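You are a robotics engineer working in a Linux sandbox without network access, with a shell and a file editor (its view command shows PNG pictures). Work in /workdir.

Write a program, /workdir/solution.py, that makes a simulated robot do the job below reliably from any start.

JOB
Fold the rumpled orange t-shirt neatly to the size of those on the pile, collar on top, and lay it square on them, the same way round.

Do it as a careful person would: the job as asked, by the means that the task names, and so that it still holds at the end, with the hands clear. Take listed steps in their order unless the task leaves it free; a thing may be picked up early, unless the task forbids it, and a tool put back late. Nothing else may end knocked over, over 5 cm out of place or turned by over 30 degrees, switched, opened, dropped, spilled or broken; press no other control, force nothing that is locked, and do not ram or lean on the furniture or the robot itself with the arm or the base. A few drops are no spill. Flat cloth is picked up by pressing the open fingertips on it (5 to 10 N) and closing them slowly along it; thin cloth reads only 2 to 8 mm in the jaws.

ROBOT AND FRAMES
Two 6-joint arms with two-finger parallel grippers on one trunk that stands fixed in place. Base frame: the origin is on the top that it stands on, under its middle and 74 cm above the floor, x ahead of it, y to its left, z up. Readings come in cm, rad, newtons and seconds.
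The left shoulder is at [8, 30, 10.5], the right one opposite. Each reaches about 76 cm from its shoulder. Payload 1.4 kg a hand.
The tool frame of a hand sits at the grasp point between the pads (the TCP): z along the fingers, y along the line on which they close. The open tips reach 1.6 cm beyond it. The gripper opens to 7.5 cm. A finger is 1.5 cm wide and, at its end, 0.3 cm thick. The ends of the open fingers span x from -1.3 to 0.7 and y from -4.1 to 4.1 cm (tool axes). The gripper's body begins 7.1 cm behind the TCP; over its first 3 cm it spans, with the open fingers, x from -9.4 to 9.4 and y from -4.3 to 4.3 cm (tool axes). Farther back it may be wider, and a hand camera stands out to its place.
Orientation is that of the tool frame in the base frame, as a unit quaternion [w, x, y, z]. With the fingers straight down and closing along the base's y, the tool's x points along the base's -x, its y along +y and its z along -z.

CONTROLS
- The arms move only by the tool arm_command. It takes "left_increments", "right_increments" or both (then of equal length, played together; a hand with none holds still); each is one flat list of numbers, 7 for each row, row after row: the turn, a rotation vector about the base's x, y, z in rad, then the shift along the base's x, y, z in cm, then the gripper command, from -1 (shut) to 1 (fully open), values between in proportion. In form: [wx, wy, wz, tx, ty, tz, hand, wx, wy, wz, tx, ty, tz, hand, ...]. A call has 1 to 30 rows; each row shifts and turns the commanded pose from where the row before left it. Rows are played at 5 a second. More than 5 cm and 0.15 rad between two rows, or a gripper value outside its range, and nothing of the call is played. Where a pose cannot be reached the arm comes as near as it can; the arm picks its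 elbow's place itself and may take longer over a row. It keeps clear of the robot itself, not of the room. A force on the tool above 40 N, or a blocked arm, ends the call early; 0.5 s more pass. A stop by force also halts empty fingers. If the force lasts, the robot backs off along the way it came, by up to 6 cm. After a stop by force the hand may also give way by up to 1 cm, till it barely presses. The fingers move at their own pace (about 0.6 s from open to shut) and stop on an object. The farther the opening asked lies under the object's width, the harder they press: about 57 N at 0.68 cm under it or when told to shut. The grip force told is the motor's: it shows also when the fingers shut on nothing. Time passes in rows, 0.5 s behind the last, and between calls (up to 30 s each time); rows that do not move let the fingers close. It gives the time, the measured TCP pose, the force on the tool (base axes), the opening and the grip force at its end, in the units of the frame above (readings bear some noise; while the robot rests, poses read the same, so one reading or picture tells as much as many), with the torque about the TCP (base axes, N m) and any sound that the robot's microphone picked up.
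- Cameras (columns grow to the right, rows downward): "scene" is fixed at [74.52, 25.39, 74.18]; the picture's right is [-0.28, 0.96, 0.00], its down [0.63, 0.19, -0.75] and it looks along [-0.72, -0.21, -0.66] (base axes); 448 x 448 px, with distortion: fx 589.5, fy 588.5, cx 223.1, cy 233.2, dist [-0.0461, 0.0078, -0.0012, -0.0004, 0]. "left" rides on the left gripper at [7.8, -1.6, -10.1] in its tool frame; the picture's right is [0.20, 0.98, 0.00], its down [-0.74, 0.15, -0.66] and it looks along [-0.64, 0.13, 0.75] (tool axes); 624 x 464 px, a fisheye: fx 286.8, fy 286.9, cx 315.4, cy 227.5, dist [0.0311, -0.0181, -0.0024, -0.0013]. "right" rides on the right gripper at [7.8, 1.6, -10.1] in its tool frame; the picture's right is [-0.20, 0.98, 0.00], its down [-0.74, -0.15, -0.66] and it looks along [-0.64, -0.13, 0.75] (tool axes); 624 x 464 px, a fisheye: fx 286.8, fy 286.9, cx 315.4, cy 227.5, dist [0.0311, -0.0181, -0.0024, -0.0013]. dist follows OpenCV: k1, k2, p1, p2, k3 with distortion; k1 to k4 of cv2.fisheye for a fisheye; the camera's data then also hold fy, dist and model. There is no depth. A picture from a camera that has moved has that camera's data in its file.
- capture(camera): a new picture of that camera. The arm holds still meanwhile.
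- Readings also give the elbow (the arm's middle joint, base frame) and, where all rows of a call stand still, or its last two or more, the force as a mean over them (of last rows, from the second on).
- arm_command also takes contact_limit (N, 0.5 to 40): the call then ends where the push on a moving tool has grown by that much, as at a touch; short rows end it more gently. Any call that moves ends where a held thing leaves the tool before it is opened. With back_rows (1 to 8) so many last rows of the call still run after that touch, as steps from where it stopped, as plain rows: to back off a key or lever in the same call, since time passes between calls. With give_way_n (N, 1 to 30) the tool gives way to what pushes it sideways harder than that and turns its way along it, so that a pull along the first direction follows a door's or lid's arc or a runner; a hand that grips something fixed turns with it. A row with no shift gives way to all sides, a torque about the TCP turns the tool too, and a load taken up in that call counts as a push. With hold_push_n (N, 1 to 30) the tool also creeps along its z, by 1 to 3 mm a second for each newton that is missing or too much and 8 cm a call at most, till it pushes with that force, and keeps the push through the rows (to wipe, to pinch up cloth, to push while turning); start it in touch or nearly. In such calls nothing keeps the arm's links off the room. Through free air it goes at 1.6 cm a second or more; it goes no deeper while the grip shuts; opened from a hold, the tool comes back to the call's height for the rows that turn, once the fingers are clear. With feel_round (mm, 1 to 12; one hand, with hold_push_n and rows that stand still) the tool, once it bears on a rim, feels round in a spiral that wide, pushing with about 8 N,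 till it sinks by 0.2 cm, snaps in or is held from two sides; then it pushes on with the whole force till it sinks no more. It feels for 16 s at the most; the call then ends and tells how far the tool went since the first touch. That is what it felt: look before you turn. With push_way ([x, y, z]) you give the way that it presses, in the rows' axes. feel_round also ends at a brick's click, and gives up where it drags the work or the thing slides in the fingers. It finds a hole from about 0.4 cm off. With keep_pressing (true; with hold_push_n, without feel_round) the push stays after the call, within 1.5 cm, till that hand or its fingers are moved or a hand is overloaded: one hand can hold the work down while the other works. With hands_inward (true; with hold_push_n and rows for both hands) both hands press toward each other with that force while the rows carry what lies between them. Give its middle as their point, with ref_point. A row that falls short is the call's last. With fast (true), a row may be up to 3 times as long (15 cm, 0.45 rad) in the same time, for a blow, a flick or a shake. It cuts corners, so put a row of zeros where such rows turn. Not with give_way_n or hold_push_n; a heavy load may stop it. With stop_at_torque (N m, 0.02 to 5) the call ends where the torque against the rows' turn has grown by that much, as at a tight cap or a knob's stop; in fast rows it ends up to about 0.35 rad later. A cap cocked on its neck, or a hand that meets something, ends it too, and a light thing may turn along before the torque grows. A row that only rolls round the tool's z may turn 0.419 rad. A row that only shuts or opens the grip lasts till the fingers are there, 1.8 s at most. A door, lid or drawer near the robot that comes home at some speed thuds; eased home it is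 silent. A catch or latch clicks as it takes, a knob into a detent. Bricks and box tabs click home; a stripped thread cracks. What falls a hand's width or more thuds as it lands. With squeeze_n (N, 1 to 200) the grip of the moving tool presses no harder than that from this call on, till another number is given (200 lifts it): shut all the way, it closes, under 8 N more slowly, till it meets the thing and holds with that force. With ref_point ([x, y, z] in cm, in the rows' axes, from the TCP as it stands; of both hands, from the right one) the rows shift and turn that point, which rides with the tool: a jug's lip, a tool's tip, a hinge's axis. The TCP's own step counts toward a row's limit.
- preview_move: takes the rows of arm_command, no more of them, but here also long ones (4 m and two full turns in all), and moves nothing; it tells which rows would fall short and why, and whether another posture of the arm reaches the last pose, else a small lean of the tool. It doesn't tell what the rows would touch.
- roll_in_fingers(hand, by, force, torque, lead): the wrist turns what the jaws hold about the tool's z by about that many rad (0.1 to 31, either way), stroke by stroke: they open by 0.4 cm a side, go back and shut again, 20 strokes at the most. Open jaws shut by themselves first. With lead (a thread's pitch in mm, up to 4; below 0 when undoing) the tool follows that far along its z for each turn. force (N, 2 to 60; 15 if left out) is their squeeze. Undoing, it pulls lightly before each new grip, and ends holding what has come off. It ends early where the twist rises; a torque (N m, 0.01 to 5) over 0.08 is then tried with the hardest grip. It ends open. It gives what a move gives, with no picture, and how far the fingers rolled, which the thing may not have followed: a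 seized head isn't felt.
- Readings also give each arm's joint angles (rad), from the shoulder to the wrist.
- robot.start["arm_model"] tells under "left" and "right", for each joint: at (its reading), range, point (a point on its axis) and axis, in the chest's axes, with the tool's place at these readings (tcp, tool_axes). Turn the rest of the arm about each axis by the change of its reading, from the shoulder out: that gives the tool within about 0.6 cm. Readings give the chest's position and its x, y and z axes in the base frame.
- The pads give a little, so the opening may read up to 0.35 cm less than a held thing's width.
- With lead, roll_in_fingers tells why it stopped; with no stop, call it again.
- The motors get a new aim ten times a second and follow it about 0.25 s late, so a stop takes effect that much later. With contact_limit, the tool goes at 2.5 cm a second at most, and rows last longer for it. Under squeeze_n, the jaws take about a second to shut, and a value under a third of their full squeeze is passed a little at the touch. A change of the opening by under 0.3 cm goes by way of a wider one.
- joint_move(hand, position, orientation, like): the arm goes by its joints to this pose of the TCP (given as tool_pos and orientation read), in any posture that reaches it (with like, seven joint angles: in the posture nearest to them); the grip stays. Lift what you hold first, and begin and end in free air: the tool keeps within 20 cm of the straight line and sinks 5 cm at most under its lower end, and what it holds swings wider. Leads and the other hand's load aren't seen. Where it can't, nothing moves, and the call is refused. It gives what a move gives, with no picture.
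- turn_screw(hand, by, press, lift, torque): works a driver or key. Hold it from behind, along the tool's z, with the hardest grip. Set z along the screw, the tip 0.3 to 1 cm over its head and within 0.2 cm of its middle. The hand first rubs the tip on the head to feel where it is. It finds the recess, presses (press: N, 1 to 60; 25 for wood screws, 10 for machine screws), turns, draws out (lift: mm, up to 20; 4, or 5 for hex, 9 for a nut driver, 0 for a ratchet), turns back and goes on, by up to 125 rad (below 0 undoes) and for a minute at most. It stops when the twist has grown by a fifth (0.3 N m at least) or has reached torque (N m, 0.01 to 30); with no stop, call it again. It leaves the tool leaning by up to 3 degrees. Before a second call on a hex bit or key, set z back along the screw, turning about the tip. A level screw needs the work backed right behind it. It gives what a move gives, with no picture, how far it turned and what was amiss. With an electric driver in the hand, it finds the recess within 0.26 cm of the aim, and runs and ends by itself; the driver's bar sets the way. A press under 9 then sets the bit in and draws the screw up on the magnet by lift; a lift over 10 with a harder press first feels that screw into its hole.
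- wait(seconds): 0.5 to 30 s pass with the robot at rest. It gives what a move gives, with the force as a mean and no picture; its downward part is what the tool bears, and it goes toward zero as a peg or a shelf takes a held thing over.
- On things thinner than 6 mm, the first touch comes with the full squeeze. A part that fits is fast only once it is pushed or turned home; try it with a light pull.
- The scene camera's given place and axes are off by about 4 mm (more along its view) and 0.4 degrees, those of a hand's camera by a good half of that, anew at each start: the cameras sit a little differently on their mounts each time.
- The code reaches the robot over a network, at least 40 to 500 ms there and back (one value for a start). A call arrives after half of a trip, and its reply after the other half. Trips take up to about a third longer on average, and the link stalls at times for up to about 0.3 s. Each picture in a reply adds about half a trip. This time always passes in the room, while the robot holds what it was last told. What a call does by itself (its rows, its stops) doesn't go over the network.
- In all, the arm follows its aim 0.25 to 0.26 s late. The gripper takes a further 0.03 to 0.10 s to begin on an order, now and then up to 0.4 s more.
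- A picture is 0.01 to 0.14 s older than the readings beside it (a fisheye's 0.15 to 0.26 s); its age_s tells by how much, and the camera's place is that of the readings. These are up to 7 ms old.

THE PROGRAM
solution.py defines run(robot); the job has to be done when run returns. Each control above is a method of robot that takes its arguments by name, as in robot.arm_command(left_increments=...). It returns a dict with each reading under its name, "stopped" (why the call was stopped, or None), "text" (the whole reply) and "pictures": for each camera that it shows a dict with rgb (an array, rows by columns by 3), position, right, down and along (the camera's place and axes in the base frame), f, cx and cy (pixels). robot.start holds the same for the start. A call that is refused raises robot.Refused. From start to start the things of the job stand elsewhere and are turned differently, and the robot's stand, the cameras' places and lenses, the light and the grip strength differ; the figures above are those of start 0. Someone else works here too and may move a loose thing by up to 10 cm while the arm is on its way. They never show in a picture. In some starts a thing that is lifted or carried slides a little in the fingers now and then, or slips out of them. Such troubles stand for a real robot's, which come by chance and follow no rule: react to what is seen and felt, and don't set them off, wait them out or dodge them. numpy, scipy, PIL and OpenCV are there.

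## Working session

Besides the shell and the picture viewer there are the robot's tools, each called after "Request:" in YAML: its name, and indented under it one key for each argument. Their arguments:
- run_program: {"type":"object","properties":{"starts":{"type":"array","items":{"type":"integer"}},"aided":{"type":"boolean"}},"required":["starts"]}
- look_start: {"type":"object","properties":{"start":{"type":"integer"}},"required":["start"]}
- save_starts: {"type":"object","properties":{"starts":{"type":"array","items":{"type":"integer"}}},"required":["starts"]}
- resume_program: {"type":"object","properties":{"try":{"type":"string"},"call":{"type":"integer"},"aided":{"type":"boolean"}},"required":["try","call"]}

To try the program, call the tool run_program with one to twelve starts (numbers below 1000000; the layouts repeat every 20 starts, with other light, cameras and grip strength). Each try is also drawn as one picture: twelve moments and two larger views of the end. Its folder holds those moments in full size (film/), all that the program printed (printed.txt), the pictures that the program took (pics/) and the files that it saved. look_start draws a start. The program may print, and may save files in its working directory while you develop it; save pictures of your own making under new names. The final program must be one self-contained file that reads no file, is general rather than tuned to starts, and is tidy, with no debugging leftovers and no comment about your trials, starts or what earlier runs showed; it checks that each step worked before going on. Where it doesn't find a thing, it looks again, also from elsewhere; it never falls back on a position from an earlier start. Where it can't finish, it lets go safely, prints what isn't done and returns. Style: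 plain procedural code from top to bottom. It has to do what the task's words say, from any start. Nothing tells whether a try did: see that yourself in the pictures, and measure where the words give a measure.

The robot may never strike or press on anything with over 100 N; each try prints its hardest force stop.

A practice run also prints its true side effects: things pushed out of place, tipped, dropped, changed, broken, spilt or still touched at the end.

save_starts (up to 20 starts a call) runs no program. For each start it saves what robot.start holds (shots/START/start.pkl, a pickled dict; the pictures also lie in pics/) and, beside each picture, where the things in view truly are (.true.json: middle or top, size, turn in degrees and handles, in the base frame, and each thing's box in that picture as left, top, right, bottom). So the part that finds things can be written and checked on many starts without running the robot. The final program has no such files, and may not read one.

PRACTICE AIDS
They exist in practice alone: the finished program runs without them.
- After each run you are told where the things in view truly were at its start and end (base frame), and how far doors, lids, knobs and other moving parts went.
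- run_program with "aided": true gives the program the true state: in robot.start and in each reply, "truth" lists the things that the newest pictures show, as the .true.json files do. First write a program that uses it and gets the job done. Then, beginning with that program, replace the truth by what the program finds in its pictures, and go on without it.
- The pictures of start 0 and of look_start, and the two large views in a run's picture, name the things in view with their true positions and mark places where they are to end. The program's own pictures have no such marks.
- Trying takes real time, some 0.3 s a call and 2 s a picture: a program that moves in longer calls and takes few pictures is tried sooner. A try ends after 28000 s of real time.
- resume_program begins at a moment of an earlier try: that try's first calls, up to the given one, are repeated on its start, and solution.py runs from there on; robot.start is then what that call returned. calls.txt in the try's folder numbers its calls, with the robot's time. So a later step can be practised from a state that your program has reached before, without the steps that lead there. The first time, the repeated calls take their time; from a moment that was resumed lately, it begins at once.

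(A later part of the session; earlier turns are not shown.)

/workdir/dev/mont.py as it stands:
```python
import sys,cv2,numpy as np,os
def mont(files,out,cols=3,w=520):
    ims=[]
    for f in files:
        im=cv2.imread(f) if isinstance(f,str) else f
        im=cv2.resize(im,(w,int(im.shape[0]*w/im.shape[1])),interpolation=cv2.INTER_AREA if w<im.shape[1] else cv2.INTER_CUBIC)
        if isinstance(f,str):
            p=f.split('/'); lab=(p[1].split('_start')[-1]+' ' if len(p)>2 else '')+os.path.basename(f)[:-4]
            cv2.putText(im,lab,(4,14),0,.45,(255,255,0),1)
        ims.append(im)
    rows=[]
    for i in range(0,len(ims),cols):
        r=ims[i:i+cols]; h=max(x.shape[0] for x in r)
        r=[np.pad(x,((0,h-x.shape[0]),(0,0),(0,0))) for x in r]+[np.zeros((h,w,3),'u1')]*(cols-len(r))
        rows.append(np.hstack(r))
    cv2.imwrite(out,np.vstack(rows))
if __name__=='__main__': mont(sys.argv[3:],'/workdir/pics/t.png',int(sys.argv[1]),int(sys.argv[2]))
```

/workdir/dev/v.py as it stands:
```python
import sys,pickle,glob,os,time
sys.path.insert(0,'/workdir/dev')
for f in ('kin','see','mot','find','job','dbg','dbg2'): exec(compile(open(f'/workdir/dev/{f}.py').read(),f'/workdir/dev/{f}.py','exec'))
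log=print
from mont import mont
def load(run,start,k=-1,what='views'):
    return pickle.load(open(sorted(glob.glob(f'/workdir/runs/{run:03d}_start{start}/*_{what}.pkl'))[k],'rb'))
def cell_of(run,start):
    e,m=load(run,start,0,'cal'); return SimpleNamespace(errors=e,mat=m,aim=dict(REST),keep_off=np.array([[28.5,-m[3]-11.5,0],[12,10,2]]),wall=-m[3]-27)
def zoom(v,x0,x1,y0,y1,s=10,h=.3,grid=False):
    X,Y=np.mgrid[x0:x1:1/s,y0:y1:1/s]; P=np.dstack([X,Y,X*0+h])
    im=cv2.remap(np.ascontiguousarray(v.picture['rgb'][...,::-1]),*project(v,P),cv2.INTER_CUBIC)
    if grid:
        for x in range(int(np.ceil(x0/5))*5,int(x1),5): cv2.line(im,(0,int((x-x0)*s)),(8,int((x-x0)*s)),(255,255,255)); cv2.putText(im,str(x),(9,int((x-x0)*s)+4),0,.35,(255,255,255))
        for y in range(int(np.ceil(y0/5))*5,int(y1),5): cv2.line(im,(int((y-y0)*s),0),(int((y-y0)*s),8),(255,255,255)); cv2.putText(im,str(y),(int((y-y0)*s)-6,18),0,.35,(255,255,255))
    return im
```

View /workdir/pics/u.png

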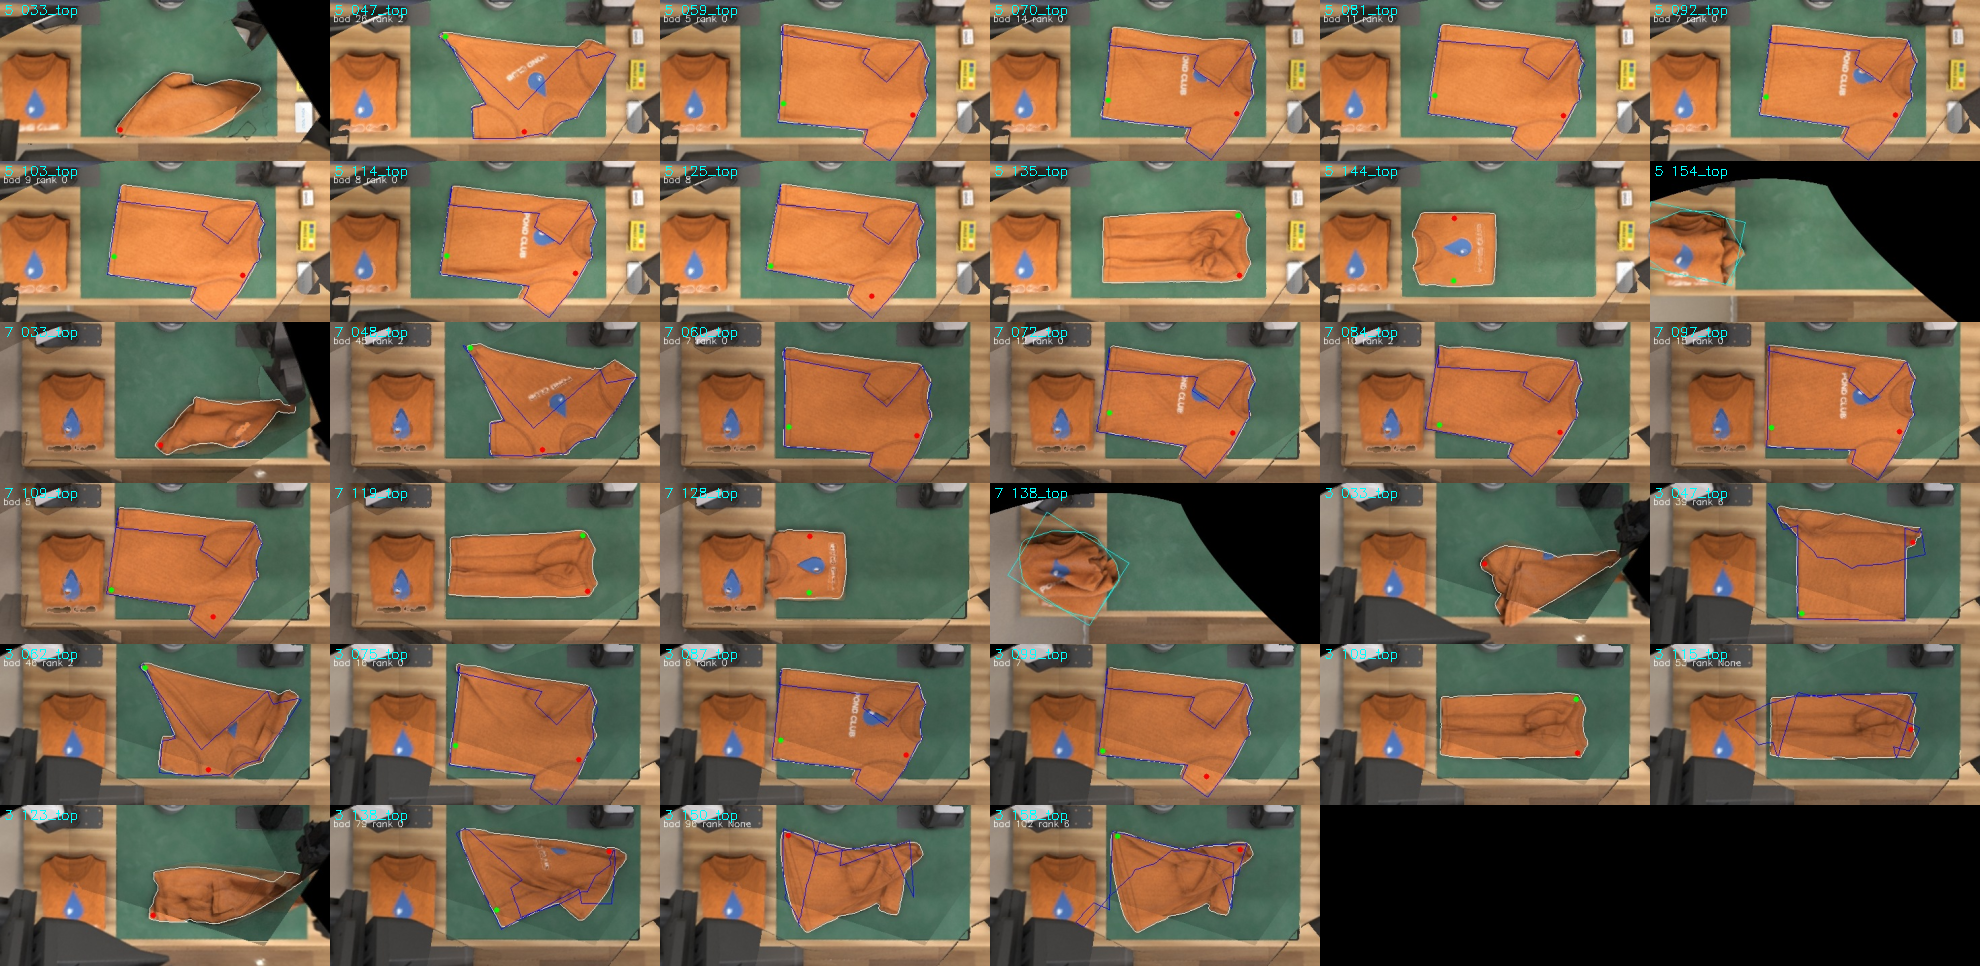

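View /workdir/pics/t.png

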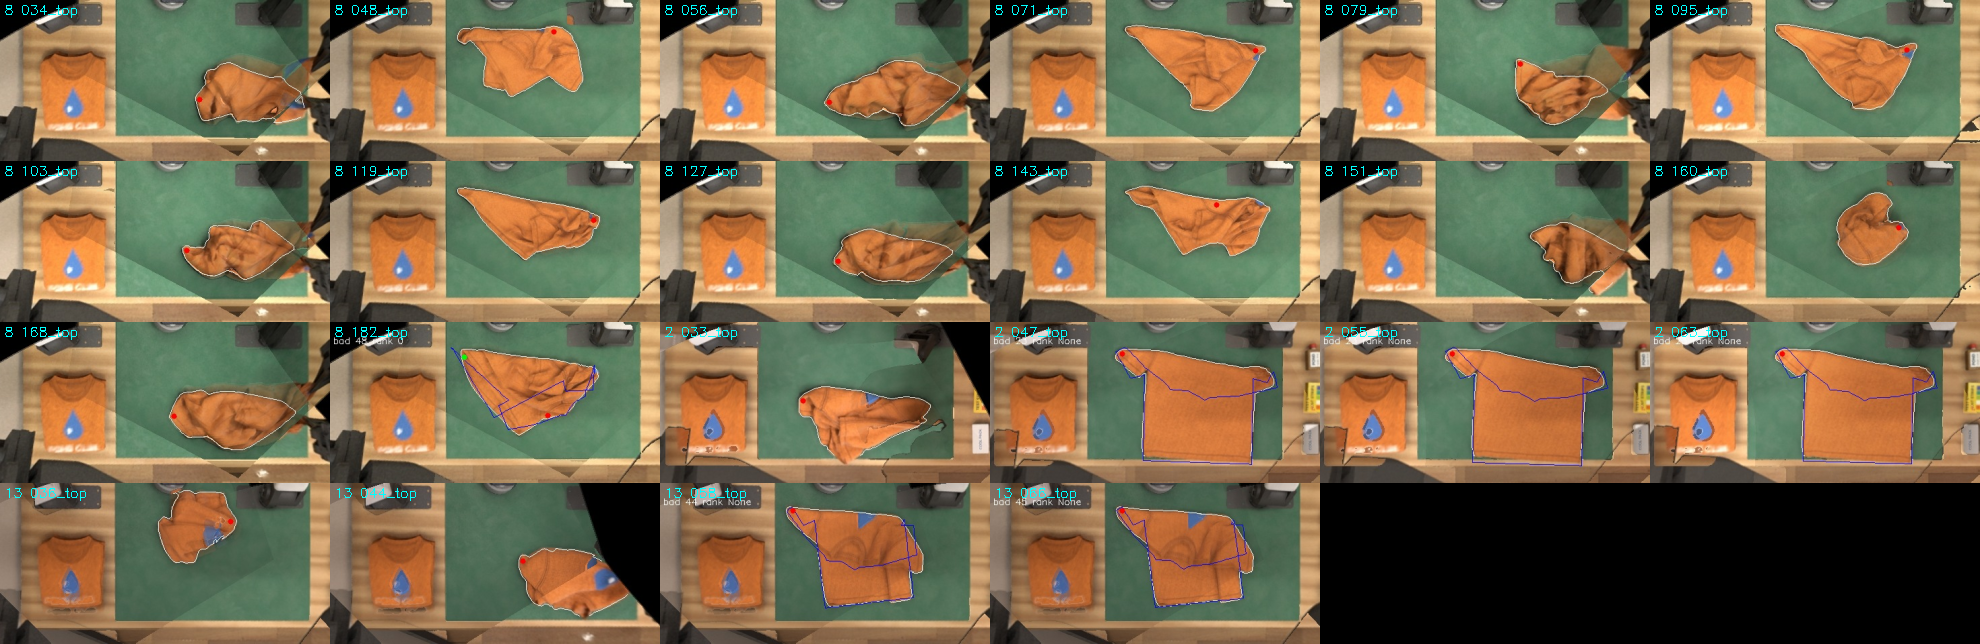

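```bash
cd /workdir && cat > /tmp/t7.py <<'E'
exec(open('/workdir/dev/v.py').read())
ims=[]
for s in (0,1,5,7):
    v=load(18,s,-2); ims.append(zoom(v[0],12,42,2,32,14,.5,True))
for s in (0,1,5,7):
    v=load(18,s,-1); ims.append(zoom(v[1],12,42,-22,8,14,.9,True))
for s in (0,1,5,7):
    v=load(18,s,-1,'pile'); y=-cell_of(18,s).mat[3]-11.5; ims.append(zoom(v,13,43,y-15,y+15,14,4.3,True))
mont(ims,'/workdir/pics/t.png',4,420)
E
python3 /tmp/t7.py; for s in 0 1 5 7; do echo $s; grep -A200 "== fold_far" runs/018_start$s/log.txt | grep -E "cap right|block" | sed "s/'//g; s/centre.*top_z/top/; s/lies_open.*neck/neck/" | cut -c1-190; done; grep -h "^fit" runs/018_start{0,1,3,5,7}/log.txt | grep -E "35[0-9]\.| -[0-9]\.[0-9]* +17" | cut -c1-130
```

```text
0
# 130 cap right {top: 3.8, own_corners: [[29.9, -13.7, 1.1], [23.7, -12.9, 1.9], [30.3, 20.7, 0.8], [29.4, 18.7, 3.4]], neck: [27.3, 27.9, 0.2]}
block [26.71  7.3 ] 89.75 [42.36 19.02  1.    0.95]
# 139 cap right {top: 3.3, own_corners: [[29.8, -13.1, 0.9], [22.8, -12.2, 1.1], [29.2, -11.1, 2.0], [32.7, -7.8, 0.9]], neck: [27.5, -17.5, 0.2]}
block [26.35 -5.  ] -91.25 [20.58 19.69  1.    0.28]
# 150 cap right {top: 9.4, own_corners: [[21.2, -35.7, 4.3], [27.3, -23.1, 4.3], [25.6, -17.5, 0.4], [24.9, -35.6, 6.3]], neck: [20.8, -29.8, 4.3]}
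block [ 27.69 -28.95] 177.7094595125593 [20.69 24.41  0.97  1.08]
1
# 107 cap right {top: 6.1, own_corners: [[33.6, -13.4, 1.3], [23.6, -12.6, 0.7], [30.9, 19.3, 1.2], [27.9, 16.4, 2.3]], neck: [27.6, 28.1, 0.2]}
block [27.35  7.42] 91.25 [42.24 20.06  1.    0.98]
# 116 cap right {top: 4.4, own_corners: [[33.6, -12.9, 0.7], [23.1, -12.1, 0.6], [30.2, -9.7, 0.6], [30.5, -3.0, 0.5]], neck: [28.5, -16.6, 0.2]}
block [27.98 -5.13] -89.75 [20.21 21.65  1.    0.23]
# 128 cap right {top: 8.9, own_corners: [[19.9, -34.8, 4.8], [20.8, -23.6, 4.8], [22.7, -30.7, 4.9], [29.1, -31.4, 4.7]], neck: [16.8, -29.6, 4.0]}
block [ 27.6  -29.39] -176.01527139182485 [22.94 22.67  0.98  0.59]
5
# 134 cap right {top: 4.3, own_corners: [[33.0, -15.6, 1.1], [22.9, -15.0, 0.6], [27.6, 16.6, 1.8], [30.7, 13.8, 2.3]], neck: [27.5, 26.0, 0.2]}
block [27.64  4.86] 91.25 [42.84 20.81  1.    0.84]
# 143 cap right {top: 3.7, own_corners: [[31.9, -14.9, 1.0], [22.3, -13.8, 0.5], [29.9, -13.9, 1.0], [31.7, -9.0, 0.9]], neck: [28.9, -21.1, 0.2]}
block [28.17 -9.81] -90.75 [23.75 21.91  1.    0.98]
# 154 cap right {top: 10.2, own_corners: [[29.3, -22.8, 1.5], [25.1, -31.9, 6.0], [27.3, -31.2, 4.3], [26.7, -43.9, 4.3]], neck: [21.0, -39.1, 4.3]}
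block [ 26.55 -37.78] 167.7108355077104 [19.28 28.71  0.89  1.32]
7
# 118 cap right {top: 3.8, own_corners: [[29.1, -13.8, 1.2], [23.9, -13.4, 1.1], [29.6, 20.3, 1.2], [30.8, 20.2, 2.8]], neck: [27.3, 27.7, 0.2]}
block [26.44  6.87] 89.75 [42.71 18.94  1.    1.04]
# 127 cap right {top: 4.1, own_corners: [[29.1, -13.4, 1.0], [23.5, -12.8, 0.6], [28.1, -11.3, 1.5], [33.0, -4.3, 0.9]], neck: [28.0, -17.4, 0.2]}
block [26.28 -5.23] -90.25 [20.43 20.22  1.    0.35]
# 138 cap right {top: 9.1, own_corners: [[37.1, -19.2, 0.9], [29.0, -18.3, 1.4], [23.7, -18.4, 2.2], [29.0, -37.8, 2.7]], neck: [19.5, -29.5, 4.3]}
block [ 27.55 -26.83] 58.09811760002346 [28.57 22.11  0.9   1.5 ]
fit [ 22.59   6.55 350.53 174.61 -11.08   1.06   1.62   1.34] 9 creases [ 9.14 12.11]
fit [ 21.41   4.99 352.47 173.93 -10.74   1.52   0.76   1.1 ] 12 creases [ 9.21 10.68]
fit [ 24.47   8.48  -3.87 171.94 -10.45   0.98   3.27   0.25] 9 creases [13.86 11.58]
fit [ 21.58   6.71 351.61 174.3  -10.72  -0.23   0.45   1.24] 10 creases [ 9.18 10.81]
fit [ 20.49   6.25 350.79 173.88 -10.19   0.57   0.77   1.22] 7 creases [ 8.31 10.48]
fit [ 24.26   8.3  353.85 170.27  -9.84   0.73   1.79  -2.84] 16 creases [13.73 11.81]
fit [ 22.73   6.91 353.8  173.48 -10.61   0.33   1.39   0.73] 6 creases [11.24 11.15]
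fit [ 21.5    5.93 353.54 173.62 -10.55   0.42   0.94   1.35] 7 creases [10.05 10.25]
fit [ 24.03   8.07  -3.86 172.71 -10.73   1.94   1.41   1.24] 5 creases [12.91 11.43]
fit [ 23.39   7.02 354.06 173.89 -11.59  -0.03   1.93   1.17] 14 creases [10.99 10.88]
fit [ 23.23   6.26 351.67 173.03 -10.57   0.99   0.75   1.82] 11 creases [11.05 12.28]
fit [ 23.18   6.8  352.11 173.36 -10.81   0.31   1.53   1.9 ] 7 creases [10.93 11.84]
fit [ 22.98   6.23 351.84 172.5  -10.65   0.02   0.88   1.75] 9 creases [11.08 11.51]
fit [ 22.58   6.87 352.34 173.46 -10.85   0.19   0.68   1.8 ] 8 creases [10.37 11.15]
fit [ 22.31   6.03 350.05 172.13 -10.51   0.22   0.93   1.38] 8 creases [ 9.98 11.39]
fit [ 24.28   9.04  -2.16 172.97 -11.2    2.9    1.41   0.63] 7 creases [12.93 10.89]
fit [ 22.01   6.24 351.21 173.17 -10.93   0.48   2.07   2.16] 12 creases [ 9.38 10.81]
fit [ 21.7    5.72 350.35 173.47 -10.24   0.37   0.58   1.27] 10 creases [ 9.49 11.61]
fit [ 23.73   7.07  -1.61 173.45 -10.28   0.31   1.46   0.21] 15 creases [14.15 11.15]
fit [ 22.06   5.72 352.06 173.26 -10.78   0.19   0.79   0.99] 5 creases [10.   10.82]
```

View /workdir/pics/t.png

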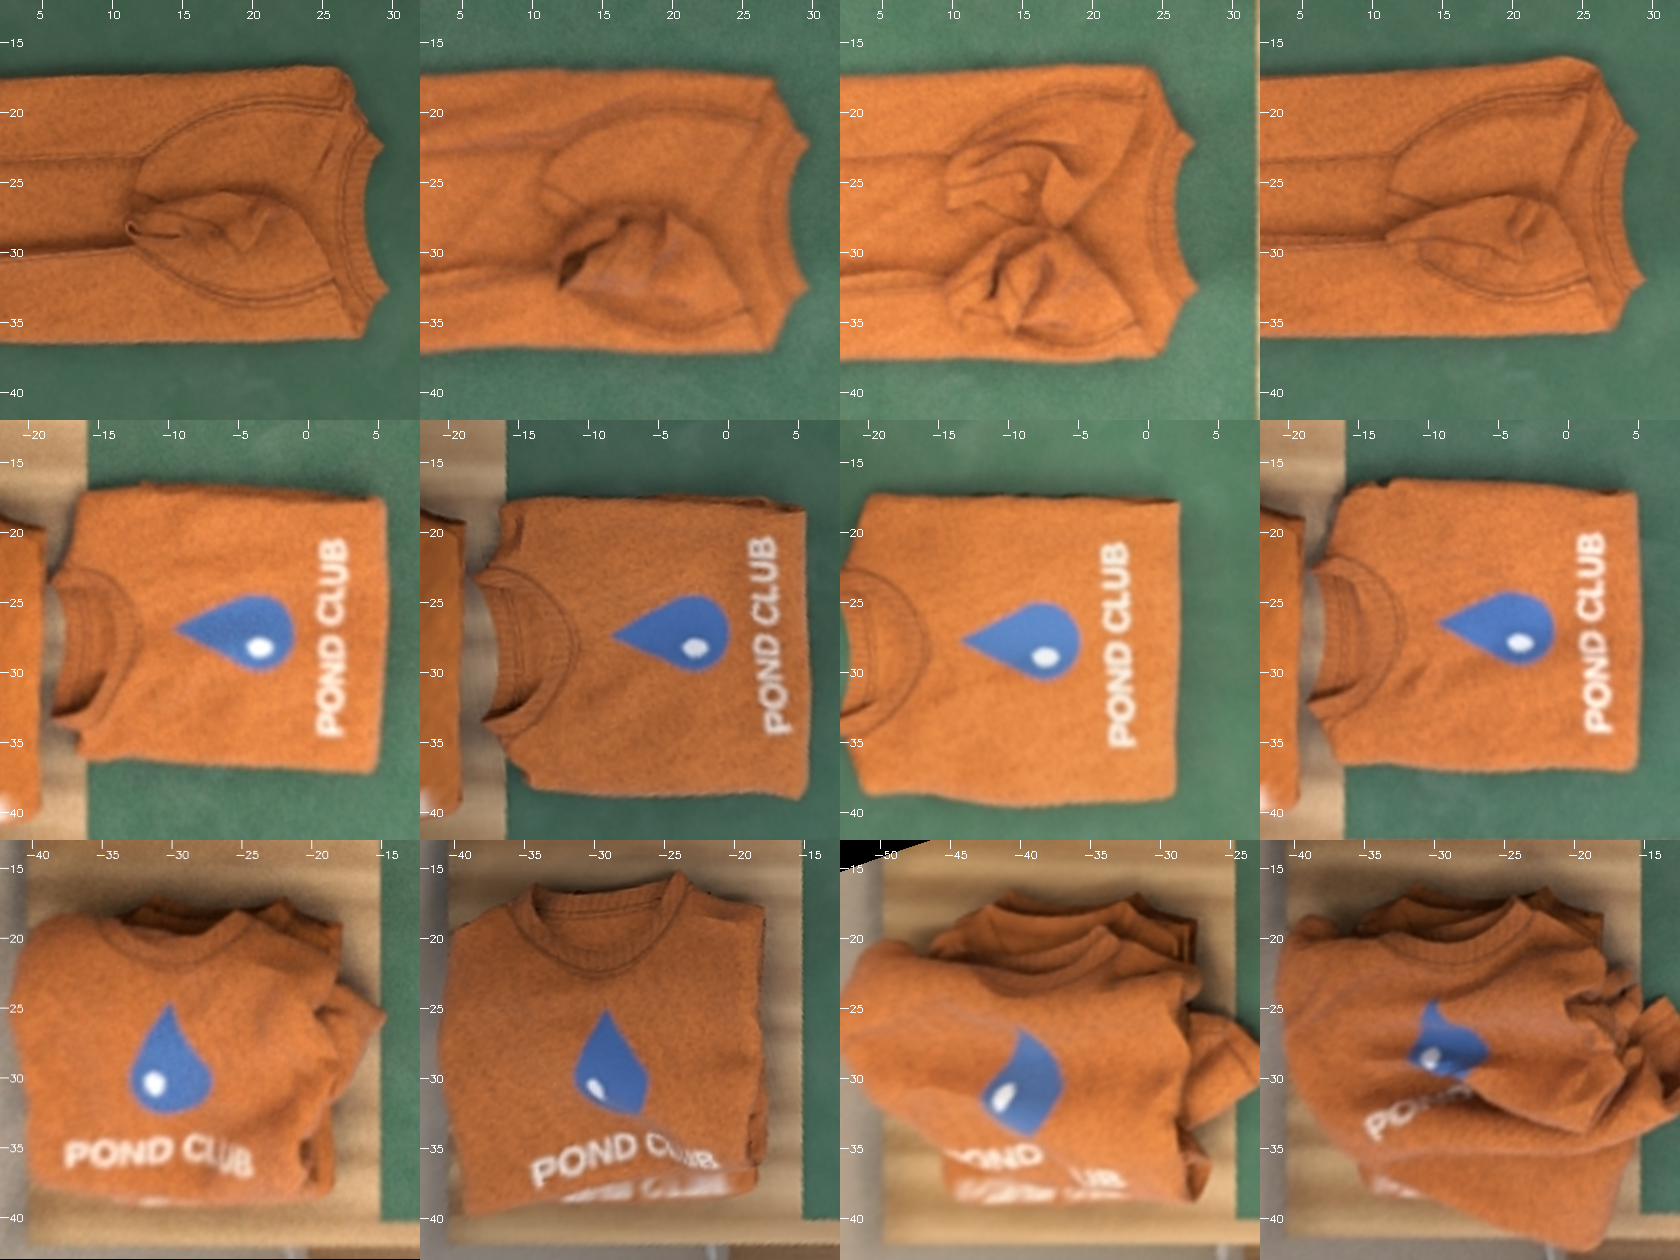

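```bash
cd /workdir; cat dev/mk.sh; wc -l dev/*.py; cat dev/job.py
```

```text
#!/bin/bash
cd /workdir; cat dev/kin.py dev/see.py dev/find.py dev/mot.py dev/job.py dev/dbg.py dev/dbg2.py "$@" dev/hook.py > solution.py; python3 -c "import ast;ast.parse(open('solution.py').read())"; date
    45 dev/cal1.py
    24 dev/cal2.py
    19 dev/cal3.py
    15 dev/cal4.py
    38 dev/cal5.py
    11 dev/cal6.py
     6 dev/calib.py
    13 dev/col.py
    93 dev/common.py
    86 dev/common1.py
    36 dev/dbg.py
    13 dev/dbg2.py
    18 dev/e1.py
    18 dev/e2.py
    20 dev/e3.py
    52 dev/e4.py
    32 dev/e5.py
    57 dev/e6.py
    14 dev/e7.py
    33 dev/e8.py
    38 dev/e9.py
    13 dev/emb.py
     3 dev/f6.py
    61 dev/fake.py
   202 dev/find.py
    49 dev/fit2.py
    59 dev/fitballs.py
    34 dev/geo.py
    45 dev/hook.py
   340 dev/job.py
    87 dev/kin.py
    17 dev/mont.py
   178 dev/mot.py
    59 dev/mot0.py
   146 dev/mot1.py
   210 dev/see.py
    16 dev/v.py
    32 dev/viewsearch.py
  2232 total


# ---------------------------------------------------------------- looking round

SURVEY = {"left": np.array([0.0, -0.36, 1.3, 1.42, 1.1, 1.55]), "right": np.array([0.4, -0.36, 1.28, 1.42, 1.05, 1.45])}
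SIDEWAYS = np.array([0.3, 0, 0, 0, 0.4, 0])
NARROW = dict.fromkeys(HANDS, 0.3)


def learn_cell(cell):
    """Looks at the mat's borders from several postures (x, y outward, z, yaw) and calibrates arms and cameras."""
    views = [make_view(name, picture, cell.reading) for name, picture in cell.reading["pictures"].items()]
    for stations in (((26, 16, 14, -100), (26, 16, 14, -100)), ((36, -2, 14, -50), (24, 22, 16, -10)),
                     ((17, 0, 14, -5), (34, 20, 18, 30)), ((34, 22, 18, 30), (17, 0, 14, -5)),
                     ((26, 28, 16, 10), (36, -4, 14, -50))):
        tips = {hand: np.array([x, y * SIDE[hand], z]) for hand, (x, y, z, _) in zip(HANDS, stations)}
        angles = [[station[3] * SIDE[hand], 0, 0] for hand, station in zip(HANDS, stations)]
        swing(cell, arrange(cell, tips, angles, angles, LOOSE)[1], gaps=NARROW, rest=1)
        views += [look(cell, hand) for hand in HANDS]
    swing(cell, SURVEY, rest=1)
    views += [look(cell, name) for name in HANDS + ("scene",)]
    calibrate(cell, views)
    return [register(cell, view) for view in views]


def find_pile(cell, height):
    for outward in (1.0, 1.3, 0.6):
        swing(cell, {"left": SURVEY["left"], "right": SURVEY["right"] + outward * SIDEWAYS}, gaps=NARROW, rest=1)
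        pile = pile_in(cell, register(cell, look(cell, "right")), height)
        if pile is not None:
            cell.keep_off = np.array([at(pile.middle, 0), [pile.length / 2 + 1, pile.width / 2 + 0.5, height - 1.5]])
            cell.wall = min(cell.wall, pile.middle[1] - pile.width / 2 - 6)
            return pile
    raise Trouble("the pile is not to be seen")


def find_cloth(cell, hands=HANDS, height=0.3):
    for outward in (0.0, 0.6):
        swing(cell, {hand: SURVEY[hand] + outward * SIDEWAYS for hand in hands}, gaps=NARROW, rest=1)
        cloth = silhouette(cell, [register(cell, look(cell, name)) for name in hands + ("scene",)], height)
        if cloth is not None:
            return cloth
    raise Trouble("the shirt is not to be seen")


# ---------------------------------------------------------------- handling cloth


def holds(cell, hand):
    return cell.gap[hand] == 0 and cell.reading[hand + "_finger_gap"] > 0.1


def pinch_angles(cell, spots):
    """The angles at which hands can pinch at their spots (place and wished angles), and how awkward that is."""
    wishes = np.array([angles for _, angles in spots.values()], float)
    angles, _, cost = arrange(cell, {hand: at(spot[0], -1.5) for hand, spot in spots.items()}, wishes, wishes, LEVEL)
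    return angles, cost


def pinch(cell, spots, gap=3.5):
    """Presses the open fingertips on the cloth and closes them slowly; a hand that gets none presses harder."""
    places = {hand: spot[0] for hand, spot in spots.items()}
    angles, cost = pinch_angles(cell, spots)
    if cost > 4:
        raise Trouble("the cloth lies out of reach")
    above = {}
    for hand, place in places.items():
        outward = place - np.mean(list(places.values()), axis=0)
        above[hand] = at(place + (unit(outward) + [0, 2 * SIDE[hand]]) * np.clip(10 - np.linalg.norm(outward), 0, 2)
                         * (len(places) - 1), 9)
    swing(cell, arrange(cell, above, angles, angles, LOOSE)[1], gaps=dict.fromkeys(places, gap))
    angles = dict(zip(places, angles))
    lead = plan(cell, {hand: [at(place, 5), at(place, 3)] for hand, place in places.items()}, 2.5, angles, LOOSE)
    for harder in (0, 0.6, 1.2):
        paths, gaps = {}, {}
        for hand in lead:
            depth = 0.55 + 0.035 * np.linalg.norm(places[hand] - foot(hand)[:2]) + harder
            heights = np.r_[1.5, 0.5, -depth / 2, -depth, 0.06 * np.arange(5) - depth]
            paths[hand] = lead[hand] + [posture(cell, hand, at(places[hand], z), angles[hand]) for z in heights]
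            gaps[hand] = np.r_[np.full(len(paths[hand]) - 5, gap), np.linspace(gap, 0, 5)]
        try:
            play(cell, paths, gaps)
        except Trouble:
            play(cell, {hand: path[-1:] for hand, path in paths.items()}, dict.fromkeys(paths, 0), rest=1)
        lead = {hand: path[-1:] * 2 for hand, path in lead.items() if not holds(cell, hand)}
        if not lead:
            return
    raise Trouble("the fingers get no hold of the cloth")


def carry(cell, ways, **how):
    glide(cell, ways, **how)
    if not all(holds(cell, hand) for hand in ways):
        raise Trouble("the cloth slipped from the fingers")


def let_go(cell, strokes, gap=2.5):
    """Opens the fingers and draws them off, first along the cloth by a stroke for each hand, then up."""
    glide(cell, {hand: [aimed_tip(cell, hand) + at(unit(stroke) * gap / 2, 0.2)] for hand, stroke in strokes.items()},
          pace=0.07 + gap / 6 * np.any(list(strokes.values())), firmness=(9, 9, 9),
          gaps=dict.fromkeys(strokes, np.linspace(0.5, gap, 4)[1:]))
    tips = {hand: aimed_tip(cell, hand) + at(stroke, 0.5) for hand, stroke in strokes.items()}
    glide(cell, {hand: [tip, tip + 7 * UP] for hand, tip in tips.items()}, pace=1.4)


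def put_down(cell):
    """Leaves whatever the hands hold on the mat and takes them clear of it."""
    holding = [hand for hand in HANDS if holds(cell, hand) and aimed_tip(cell, hand)[2] > 2]
    for hand in HANDS:
        if hand not in holding:
            if aimed_tip(cell, hand)[2] < 10:
                let_go(cell, {hand: np.zeros(2)}, gap=4)
            swing(cell, {hand: REST[hand]})
    if holding:
        tips = {hand: aimed_tip(cell, hand) for hand in holding}
        shift = np.array([cell.mat[0] - 20, (cell.mat[1] - cell.mat[3]) / 2, 0]) - np.mean(list(tips.values()), axis=0)
        high = 45 / len(holding)
        glide(cell, {hand: [at(tip + shift / 4, high), at(tip + shift * 3 / 4, high), at(tip + shift, 7)]
                     for hand, tip in tips.items()}, pace=4)
        let_go(cell, dict.fromkeys(holding, np.zeros(2)), gap=5)


def arc(start, end, top, low):
    turns = np.linspace(0, np.pi, 13)[1:]
    return [at(start + (end - start) * (0.5 * turn / np.pi + 0.25 * (1 - np.cos(turn))),
               top * np.sin(turn) + low * turn / np.pi) for turn in turns]


def inside(cloth, place, depth=1.2):
    """The nearest place that lies this deep within the cloth."""
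    points = GRID[cloth.outside <= max(-depth, cloth.outside.min())]
    return points[np.linalg.norm(points - place, axis=1).argmin()]


# ---------------------------------------------------------------- spreading the shirt

HEM_CORNER, SLEEVE_TIP = (14.7, 1.3), (-22.6, 32.6)


def hang_and_lay(cell, longest):
    """Hangs the shirt taut from both hands beyond the table's edge and draws it in over the edge, which smooths it."""
    def banked(bank):
        return {hand: (-90 * SIDE[hand], 0, bank * SIDE[hand]) for hand in HANDS}

    def lanes(span):
        first = max(min(-13, cell.mat[1] - 2 - span), cell.pile.middle[1] + cell.pile.width / 2 + 5)
        return {"right": first, "left": first + span}

    edge, tips = cell.mat[0], {hand: aimed_tip(cell, hand) for hand in HANDS}
    span = min(np.linalg.norm(tips["left"] - tips["right"]), longest)
    carry(cell, {hand: [tips[hand] + 8 * UP, [edge + 3, y, 26], [edge + 11, y, 36]]
                 for hand, y in lanes(span - 1).items()}, pace=3.5, ends=banked(45))
    lag = 0
    while lag < 2.3 and span < longest:
        span = min(span + 3, longest)
        carry(cell, {hand: [[edge + 11, y, 36]] for hand, y in lanes(span).items()}, rest=1)
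        lag = span - np.linalg.norm(true_tip(cell, "left") - true_tip(cell, "right"))
    span -= max(lag - 1, 0)
    carry(cell, {hand: [[edge + 11, y, 35], [edge + 11, y, 18], [edge + 4, y, 7], [edge - 18, y, 3]]
                 for hand, y in lanes(span).items()}, pace=3.5, ends=banked(25))
    nearest = {hand: np.interp(abs(y), [13, 18, 25, 30], [10, 12, 14, 16.5]) for hand, y in lanes(span).items()}
    span = np.sqrt(max((span - 0.7) ** 2 - (nearest["left"] - nearest["right"]) ** 2, 0))
    carry(cell, {hand: [[nearest[hand], y, 1]] for hand, y in lanes(span).items()}, pace=2, ends=banked(10))
    let_go(cell, dict.fromkeys(HANDS, np.zeros(2)))


def lobe(cell, cloth):
    """A place on the corner of the cloth that sticks out most, by preference toward the left arm."""
    cover = cv2.filter2D((cloth.mask | ~cloth.known).astype(np.float32), -1, disc(4) / disc(4).sum())
    outward = cloth.rim - cloth.middle
    handy = outward @ unit(foot("left")[:2] - cloth.middle) / np.linalg.norm(outward, axis=1)
    for corner in cloth.rim[np.argsort(sample(cover, cloth.rim) - 0.3 * handy)]:
        if all(np.linalg.norm(corner - other) > 3 for other in cell.tried):
            cell.tried.append(corner)
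            yield inside(cloth, corner, 1.6)


def shake_out(cell, cloth, lie):
    """Hangs the shirt from one corner, trails it along the mat, takes its tail too and lays it out."""
    sleeves = [] if lie is None else [free_place(cloth, lie, np.multiply(SLEEVE_TIP, [side, 1])) for side in (1, -1)]
    for place in itertools.chain((place for place in sleeves if place is not None), lobe(cell, cloth)):
        spots = {"left": (place, (-30, 0, 0))}
        if pinch_angles(cell, spots)[1] < 1.5:
            break
    else:
        cell.tried.clear()
        raise Trouble("no corner of the shirt is within reach")
    pinch(cell, spots)
    x, y = cell.mat[0] - 11, cell.mat[1] - 7
    carry(cell, {"left": [at(place + [4, -1], 12), [x - 4, y - 27, 32], [x + 2, y - 37, 53]]}, pace=4,
          ends={"left": (-50, 50, 0)})
    shake = [v for drop in (-12, 12, -12, 12, 0, 0, 0) for v in (0, 0, 0, 0, 0, drop, -1)]
    cell.reading = cell.robot.arm_command(left_increments=shake, fast=True)
    if cell.reading["stopped"]:
        cell.aim["left"] = measured_joints(cell, "left")
    carry(cell, {"left": [[x + 1, y - 36, 43], [x - 1, y - 25, 25], [x - 3, y - 11, 12], [x - 3, y, 6]]}, pace=4,
          ends={"left": (-80, 10, 0)})
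    cloth, held = find_cloth(cell, ("right",), 0.6), true_tip(cell, "left")[:2]
    tail = inside(cloth, max(border(cloth.mask), key=lambda point: np.linalg.norm(point - held)))
    if np.linalg.norm(tail - held) < 25:
        raise Trouble("the shirt hangs bunched")
    pinch(cell, {"right": (tail, (heading(held - tail), 0, 0))})
    hang_and_lay(cell, 54)


def free_place(cloth, lie, mark):
    """Where a mark of the pattern can be pinched with no other part of the shirt on or under it, or None."""
    place = on_table(lie, mark)
    other = mirrored(lie, unfolded(lie, mark))
    covered = past_fold(lie, place) < -3 and off_pattern(lie, other)[0] < 1.5
    near = inside(cloth, place, 0.9)
    return None if covered or np.linalg.norm(near - place) > 5 else near


def best_hold(cell, cloth, lie):
    """The free pair of marks that takes the shirt farthest toward its first fold: its rank, spots and span."""
    crease = cell.pile.width / 2 + 1
    shoulder, holds_found = (crease, 39.2), []
    pairs = ((0, shoulder, (crease, 1.3)), (2, shoulder, HEM_CORNER), (2.5, (5, 41), HEM_CORNER),
             (3, (0, 40.6), HEM_CORNER), (6, SLEEVE_TIP, HEM_CORNER))
    for (rank, *marks), side in itertools.product(pairs, (1, -1)):
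        marks = np.multiply(marks, [side, 1])
        left, right = (free_place(cloth, lie, mark) for mark in marks)
        if left is None or right is None or abs(wrap(heading(left - right) - 90)) > 70:
            continue
        turn = heading(left - right)
        spots = {"left": (left, (turn - 180, 0, 0)), "right": (right, (turn, 0, 0))}
        cost = pinch_angles(cell, spots)[1]
        astray = np.linalg.norm([left, right] - on_table(lie, marks), axis=1).sum()
        turns_over = (cloth.middle - right) @ toward(turn + 90) > 0
        if cost < 3 and (rank > 0 or turns_over and astray < 2):
            span = np.linalg.norm(marks[0] - marks[1]) + 0.5 + rank / 2
            holds_found.append((rank + cost + astray / 2 - turns_over, rank, spots, span))
    return min(holds_found, key=lambda hold: hold[0])[1:] if holds_found else (None, None, None)


def first_fold_made(cell, cloth, lie):
    """Whether the shirt lies face down, collar to the left, with its near side folded in along the right line."""
    creases = -past_fold(lie, unfolded(lie, [[0, 2], [0, 38]]))
    return cloth.printed < 12 and abs(wrap(lie[2])) < 25 and abs(creases - cell.pile.width / 2 - 0.5).max() < 1.5


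def spread(cell):
    """Lays the shirt out anew from better and better holds, till it lies face down with one side folded in."""
    rank = None
    for _ in range(10):
        cloth = find_cloth(cell)
        lie, badness = fit_shirt(cloth) if area(cloth.mask) > 600 else (None, np.inf)
        if rank == 0 and badness < 40 and first_fold_made(cell, cloth, lie):
            return cloth, lie
        rank, spots, span = best_hold(cell, cloth, lie) if badness < 110 else (None, None, None)
        if spots is None:
            shake_out(cell, cloth, lie if badness < 110 else None)
        else:
            pinch(cell, spots)
            hang_and_lay(cell, span)
    raise Trouble("the shirt does not come to lie smooth")


# ---------------------------------------------------------------- folding and stacking


def fold_far_side(cell, cloth, lie):
    """Draws the shirt out by its far sleeve and hem corner and turns that side over it. Gives the strip."""
    out, width = -toward(lie[3]), cell.pile.width + 1
    places = {"left": inside(cloth, unfolded(lie, (22.6, 32.6)), 0.3), "right": unfolded(lie, HEM_CORNER)}
    pinch(cell, {"left": (places["left"], (heading(out) - 90, 0, 0)),
                 "right": (places["right"], (heading(out) + 90, 0, 0))})
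    near, hem = cell.mat[0] - 5.5 - width, max(cell.pile.middle[1] + cell.pile.width / 2 + 6, -15)
    depths = {hand: -past_fold(lie, place) for hand, place in places.items()}
    lengths = {hand: (place - places["right"]) @ toward(heading(out) + 90) for hand, place in places.items()}
    drawn = {hand: np.array([near + depths[hand], hem + lengths[hand]]) for hand in HANDS}
    carry(cell, {hand: [at(places[hand], 1.0), at(drawn[hand], 1.0)] for hand in HANDS}, pace=1.5)
    flaps = {hand: depths[hand] - width for hand in HANDS}
    carry(cell, {hand: arc(drawn[hand], drawn[hand] - [2 * flaps[hand], 0], 0.75 * flaps[hand], 1.0) for hand in HANDS},
          pace=2, ends={hand: (-90 * SIDE[hand], 0, 35 * SIDE[hand]) for hand in HANDS})
    let_go(cell, dict.fromkeys(HANDS, np.array([-3.0, 0])))


def fold_in_half(cell, cloth, strip):
    """Takes the strip by its shoulders and turns its upper half over onto the lower one."""
    points, spots = GRID[cloth.outside < -1.3], {}
    for hand in HANDS:
        corner = points[(points @ (0.8 * strip.way - SIDE[hand] * strip.side)).argmax()]
        spots[hand] = (corner, (heading(strip.way) - 90 - 45 * SIDE[hand], 20, 0))
    pinch(cell, spots, gap=5)
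    along = (GRID[cloth.mask] - strip.middle) @ strip.way
    crease = strip.middle + (along.min() + along.max() - 1.0) / 2 * strip.way
    ways = {}
    for hand, (corner, _) in spots.items():
        reach = (corner - crease) @ strip.way
        ways[hand] = arc(corner, corner - 2 * reach * strip.way, 0.72 * reach, 1.8)
    carry(cell, ways, pace=2.2, ends={"left": (-30, 10, 25), "right": (30, 25, 25)})
    let_go(cell, dict.fromkeys(HANDS, -3 * strip.way), gap=2)


def stack(cell, cloth, packet):
    """Takes the folded shirt by both side edges, turns it like the pile and sets it down on it."""
    pile, spots = cell.pile, {}
    for hand in HANDS:
        edge = inside(cloth, packet.middle + 0.5 * packet.way - SIDE[hand] * packet.width / 2 * packet.side, 1.8)
        spots[hand] = (edge, (heading(packet.side) - 90 * SIDE[hand], 10, 12))
    pinch(cell, spots, gap=6)
    turn, ways = wrap(heading(pile.way) - heading(packet.way)), {}
    for hand, (edge, _) in spots.items():
        arm = at(edge - packet.middle + SIDE[hand] * packet.side, 0)
        ways[hand] = [arm + at(packet.middle, 3)] + [
            spin("z", turn * share) @ arm + at(packet.middle + share * (pile.middle - packet.middle), pile.top + 10)
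            for share in np.linspace(0, 1, 7)]
    ends = {hand: (heading(pile.side) - 90 * SIDE[hand], 0, 12) for hand in HANDS}
    carry(cell, {hand: way[:2] for hand, way in ways.items()}, pace=2)
    carry(cell, {hand: way[2:] for hand, way in ways.items()}, pace=2, ends=ends, rest=2)
    outs = {hand: -SIDE[hand] * pile.side for hand in HANDS}
    carry(cell, {hand: [at(way[-1][:2] + 0.5 * outs[hand], pile.top + 1.8)] for hand, way in ways.items()},
          pace=1.2, ends=ends)
    let_go(cell, {hand: 2 * out for hand, out in outs.items()}, gap=3)


def neat(shape, width, length):
    return abs(shape.width - width) < 2 and abs(shape.length - length) < 2.5 and shape.filled > 0.88 and shape.jut < 1.8


def run(robot):
    cell = SimpleNamespace(robot=robot, reading=robot.start, errors={name: np.zeros(18) for name in HANDS + ("scene",)},
                           gap={hand: robot.start[hand + "_finger_gap"] for hand in HANDS}, tried=[],
                           keep_off=np.zeros((2, 3)), wall=foot("right")[1] - 13)
    cell.aim = {hand: measured_joints(cell, hand) for hand in HANDS}
    cell.pile = find_pile(cell, pile_height(cell, learn_cell(cell)))
    for _ in range(3):
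        try:
            fold_far_side(cell, *spread(cell))
            cloth = find_cloth(cell, height=0.5)
            fold_in_half(cell, cloth, block(cloth.mask, 90))
            cloth = find_cloth(cell, height=0.9)
            stack(cell, cloth, block(cloth.mask, -90))
            find_pile(cell, cell.pile.top + 1)
            return
        except Trouble as trouble:
            print(trouble)
            put_down(cell)
```

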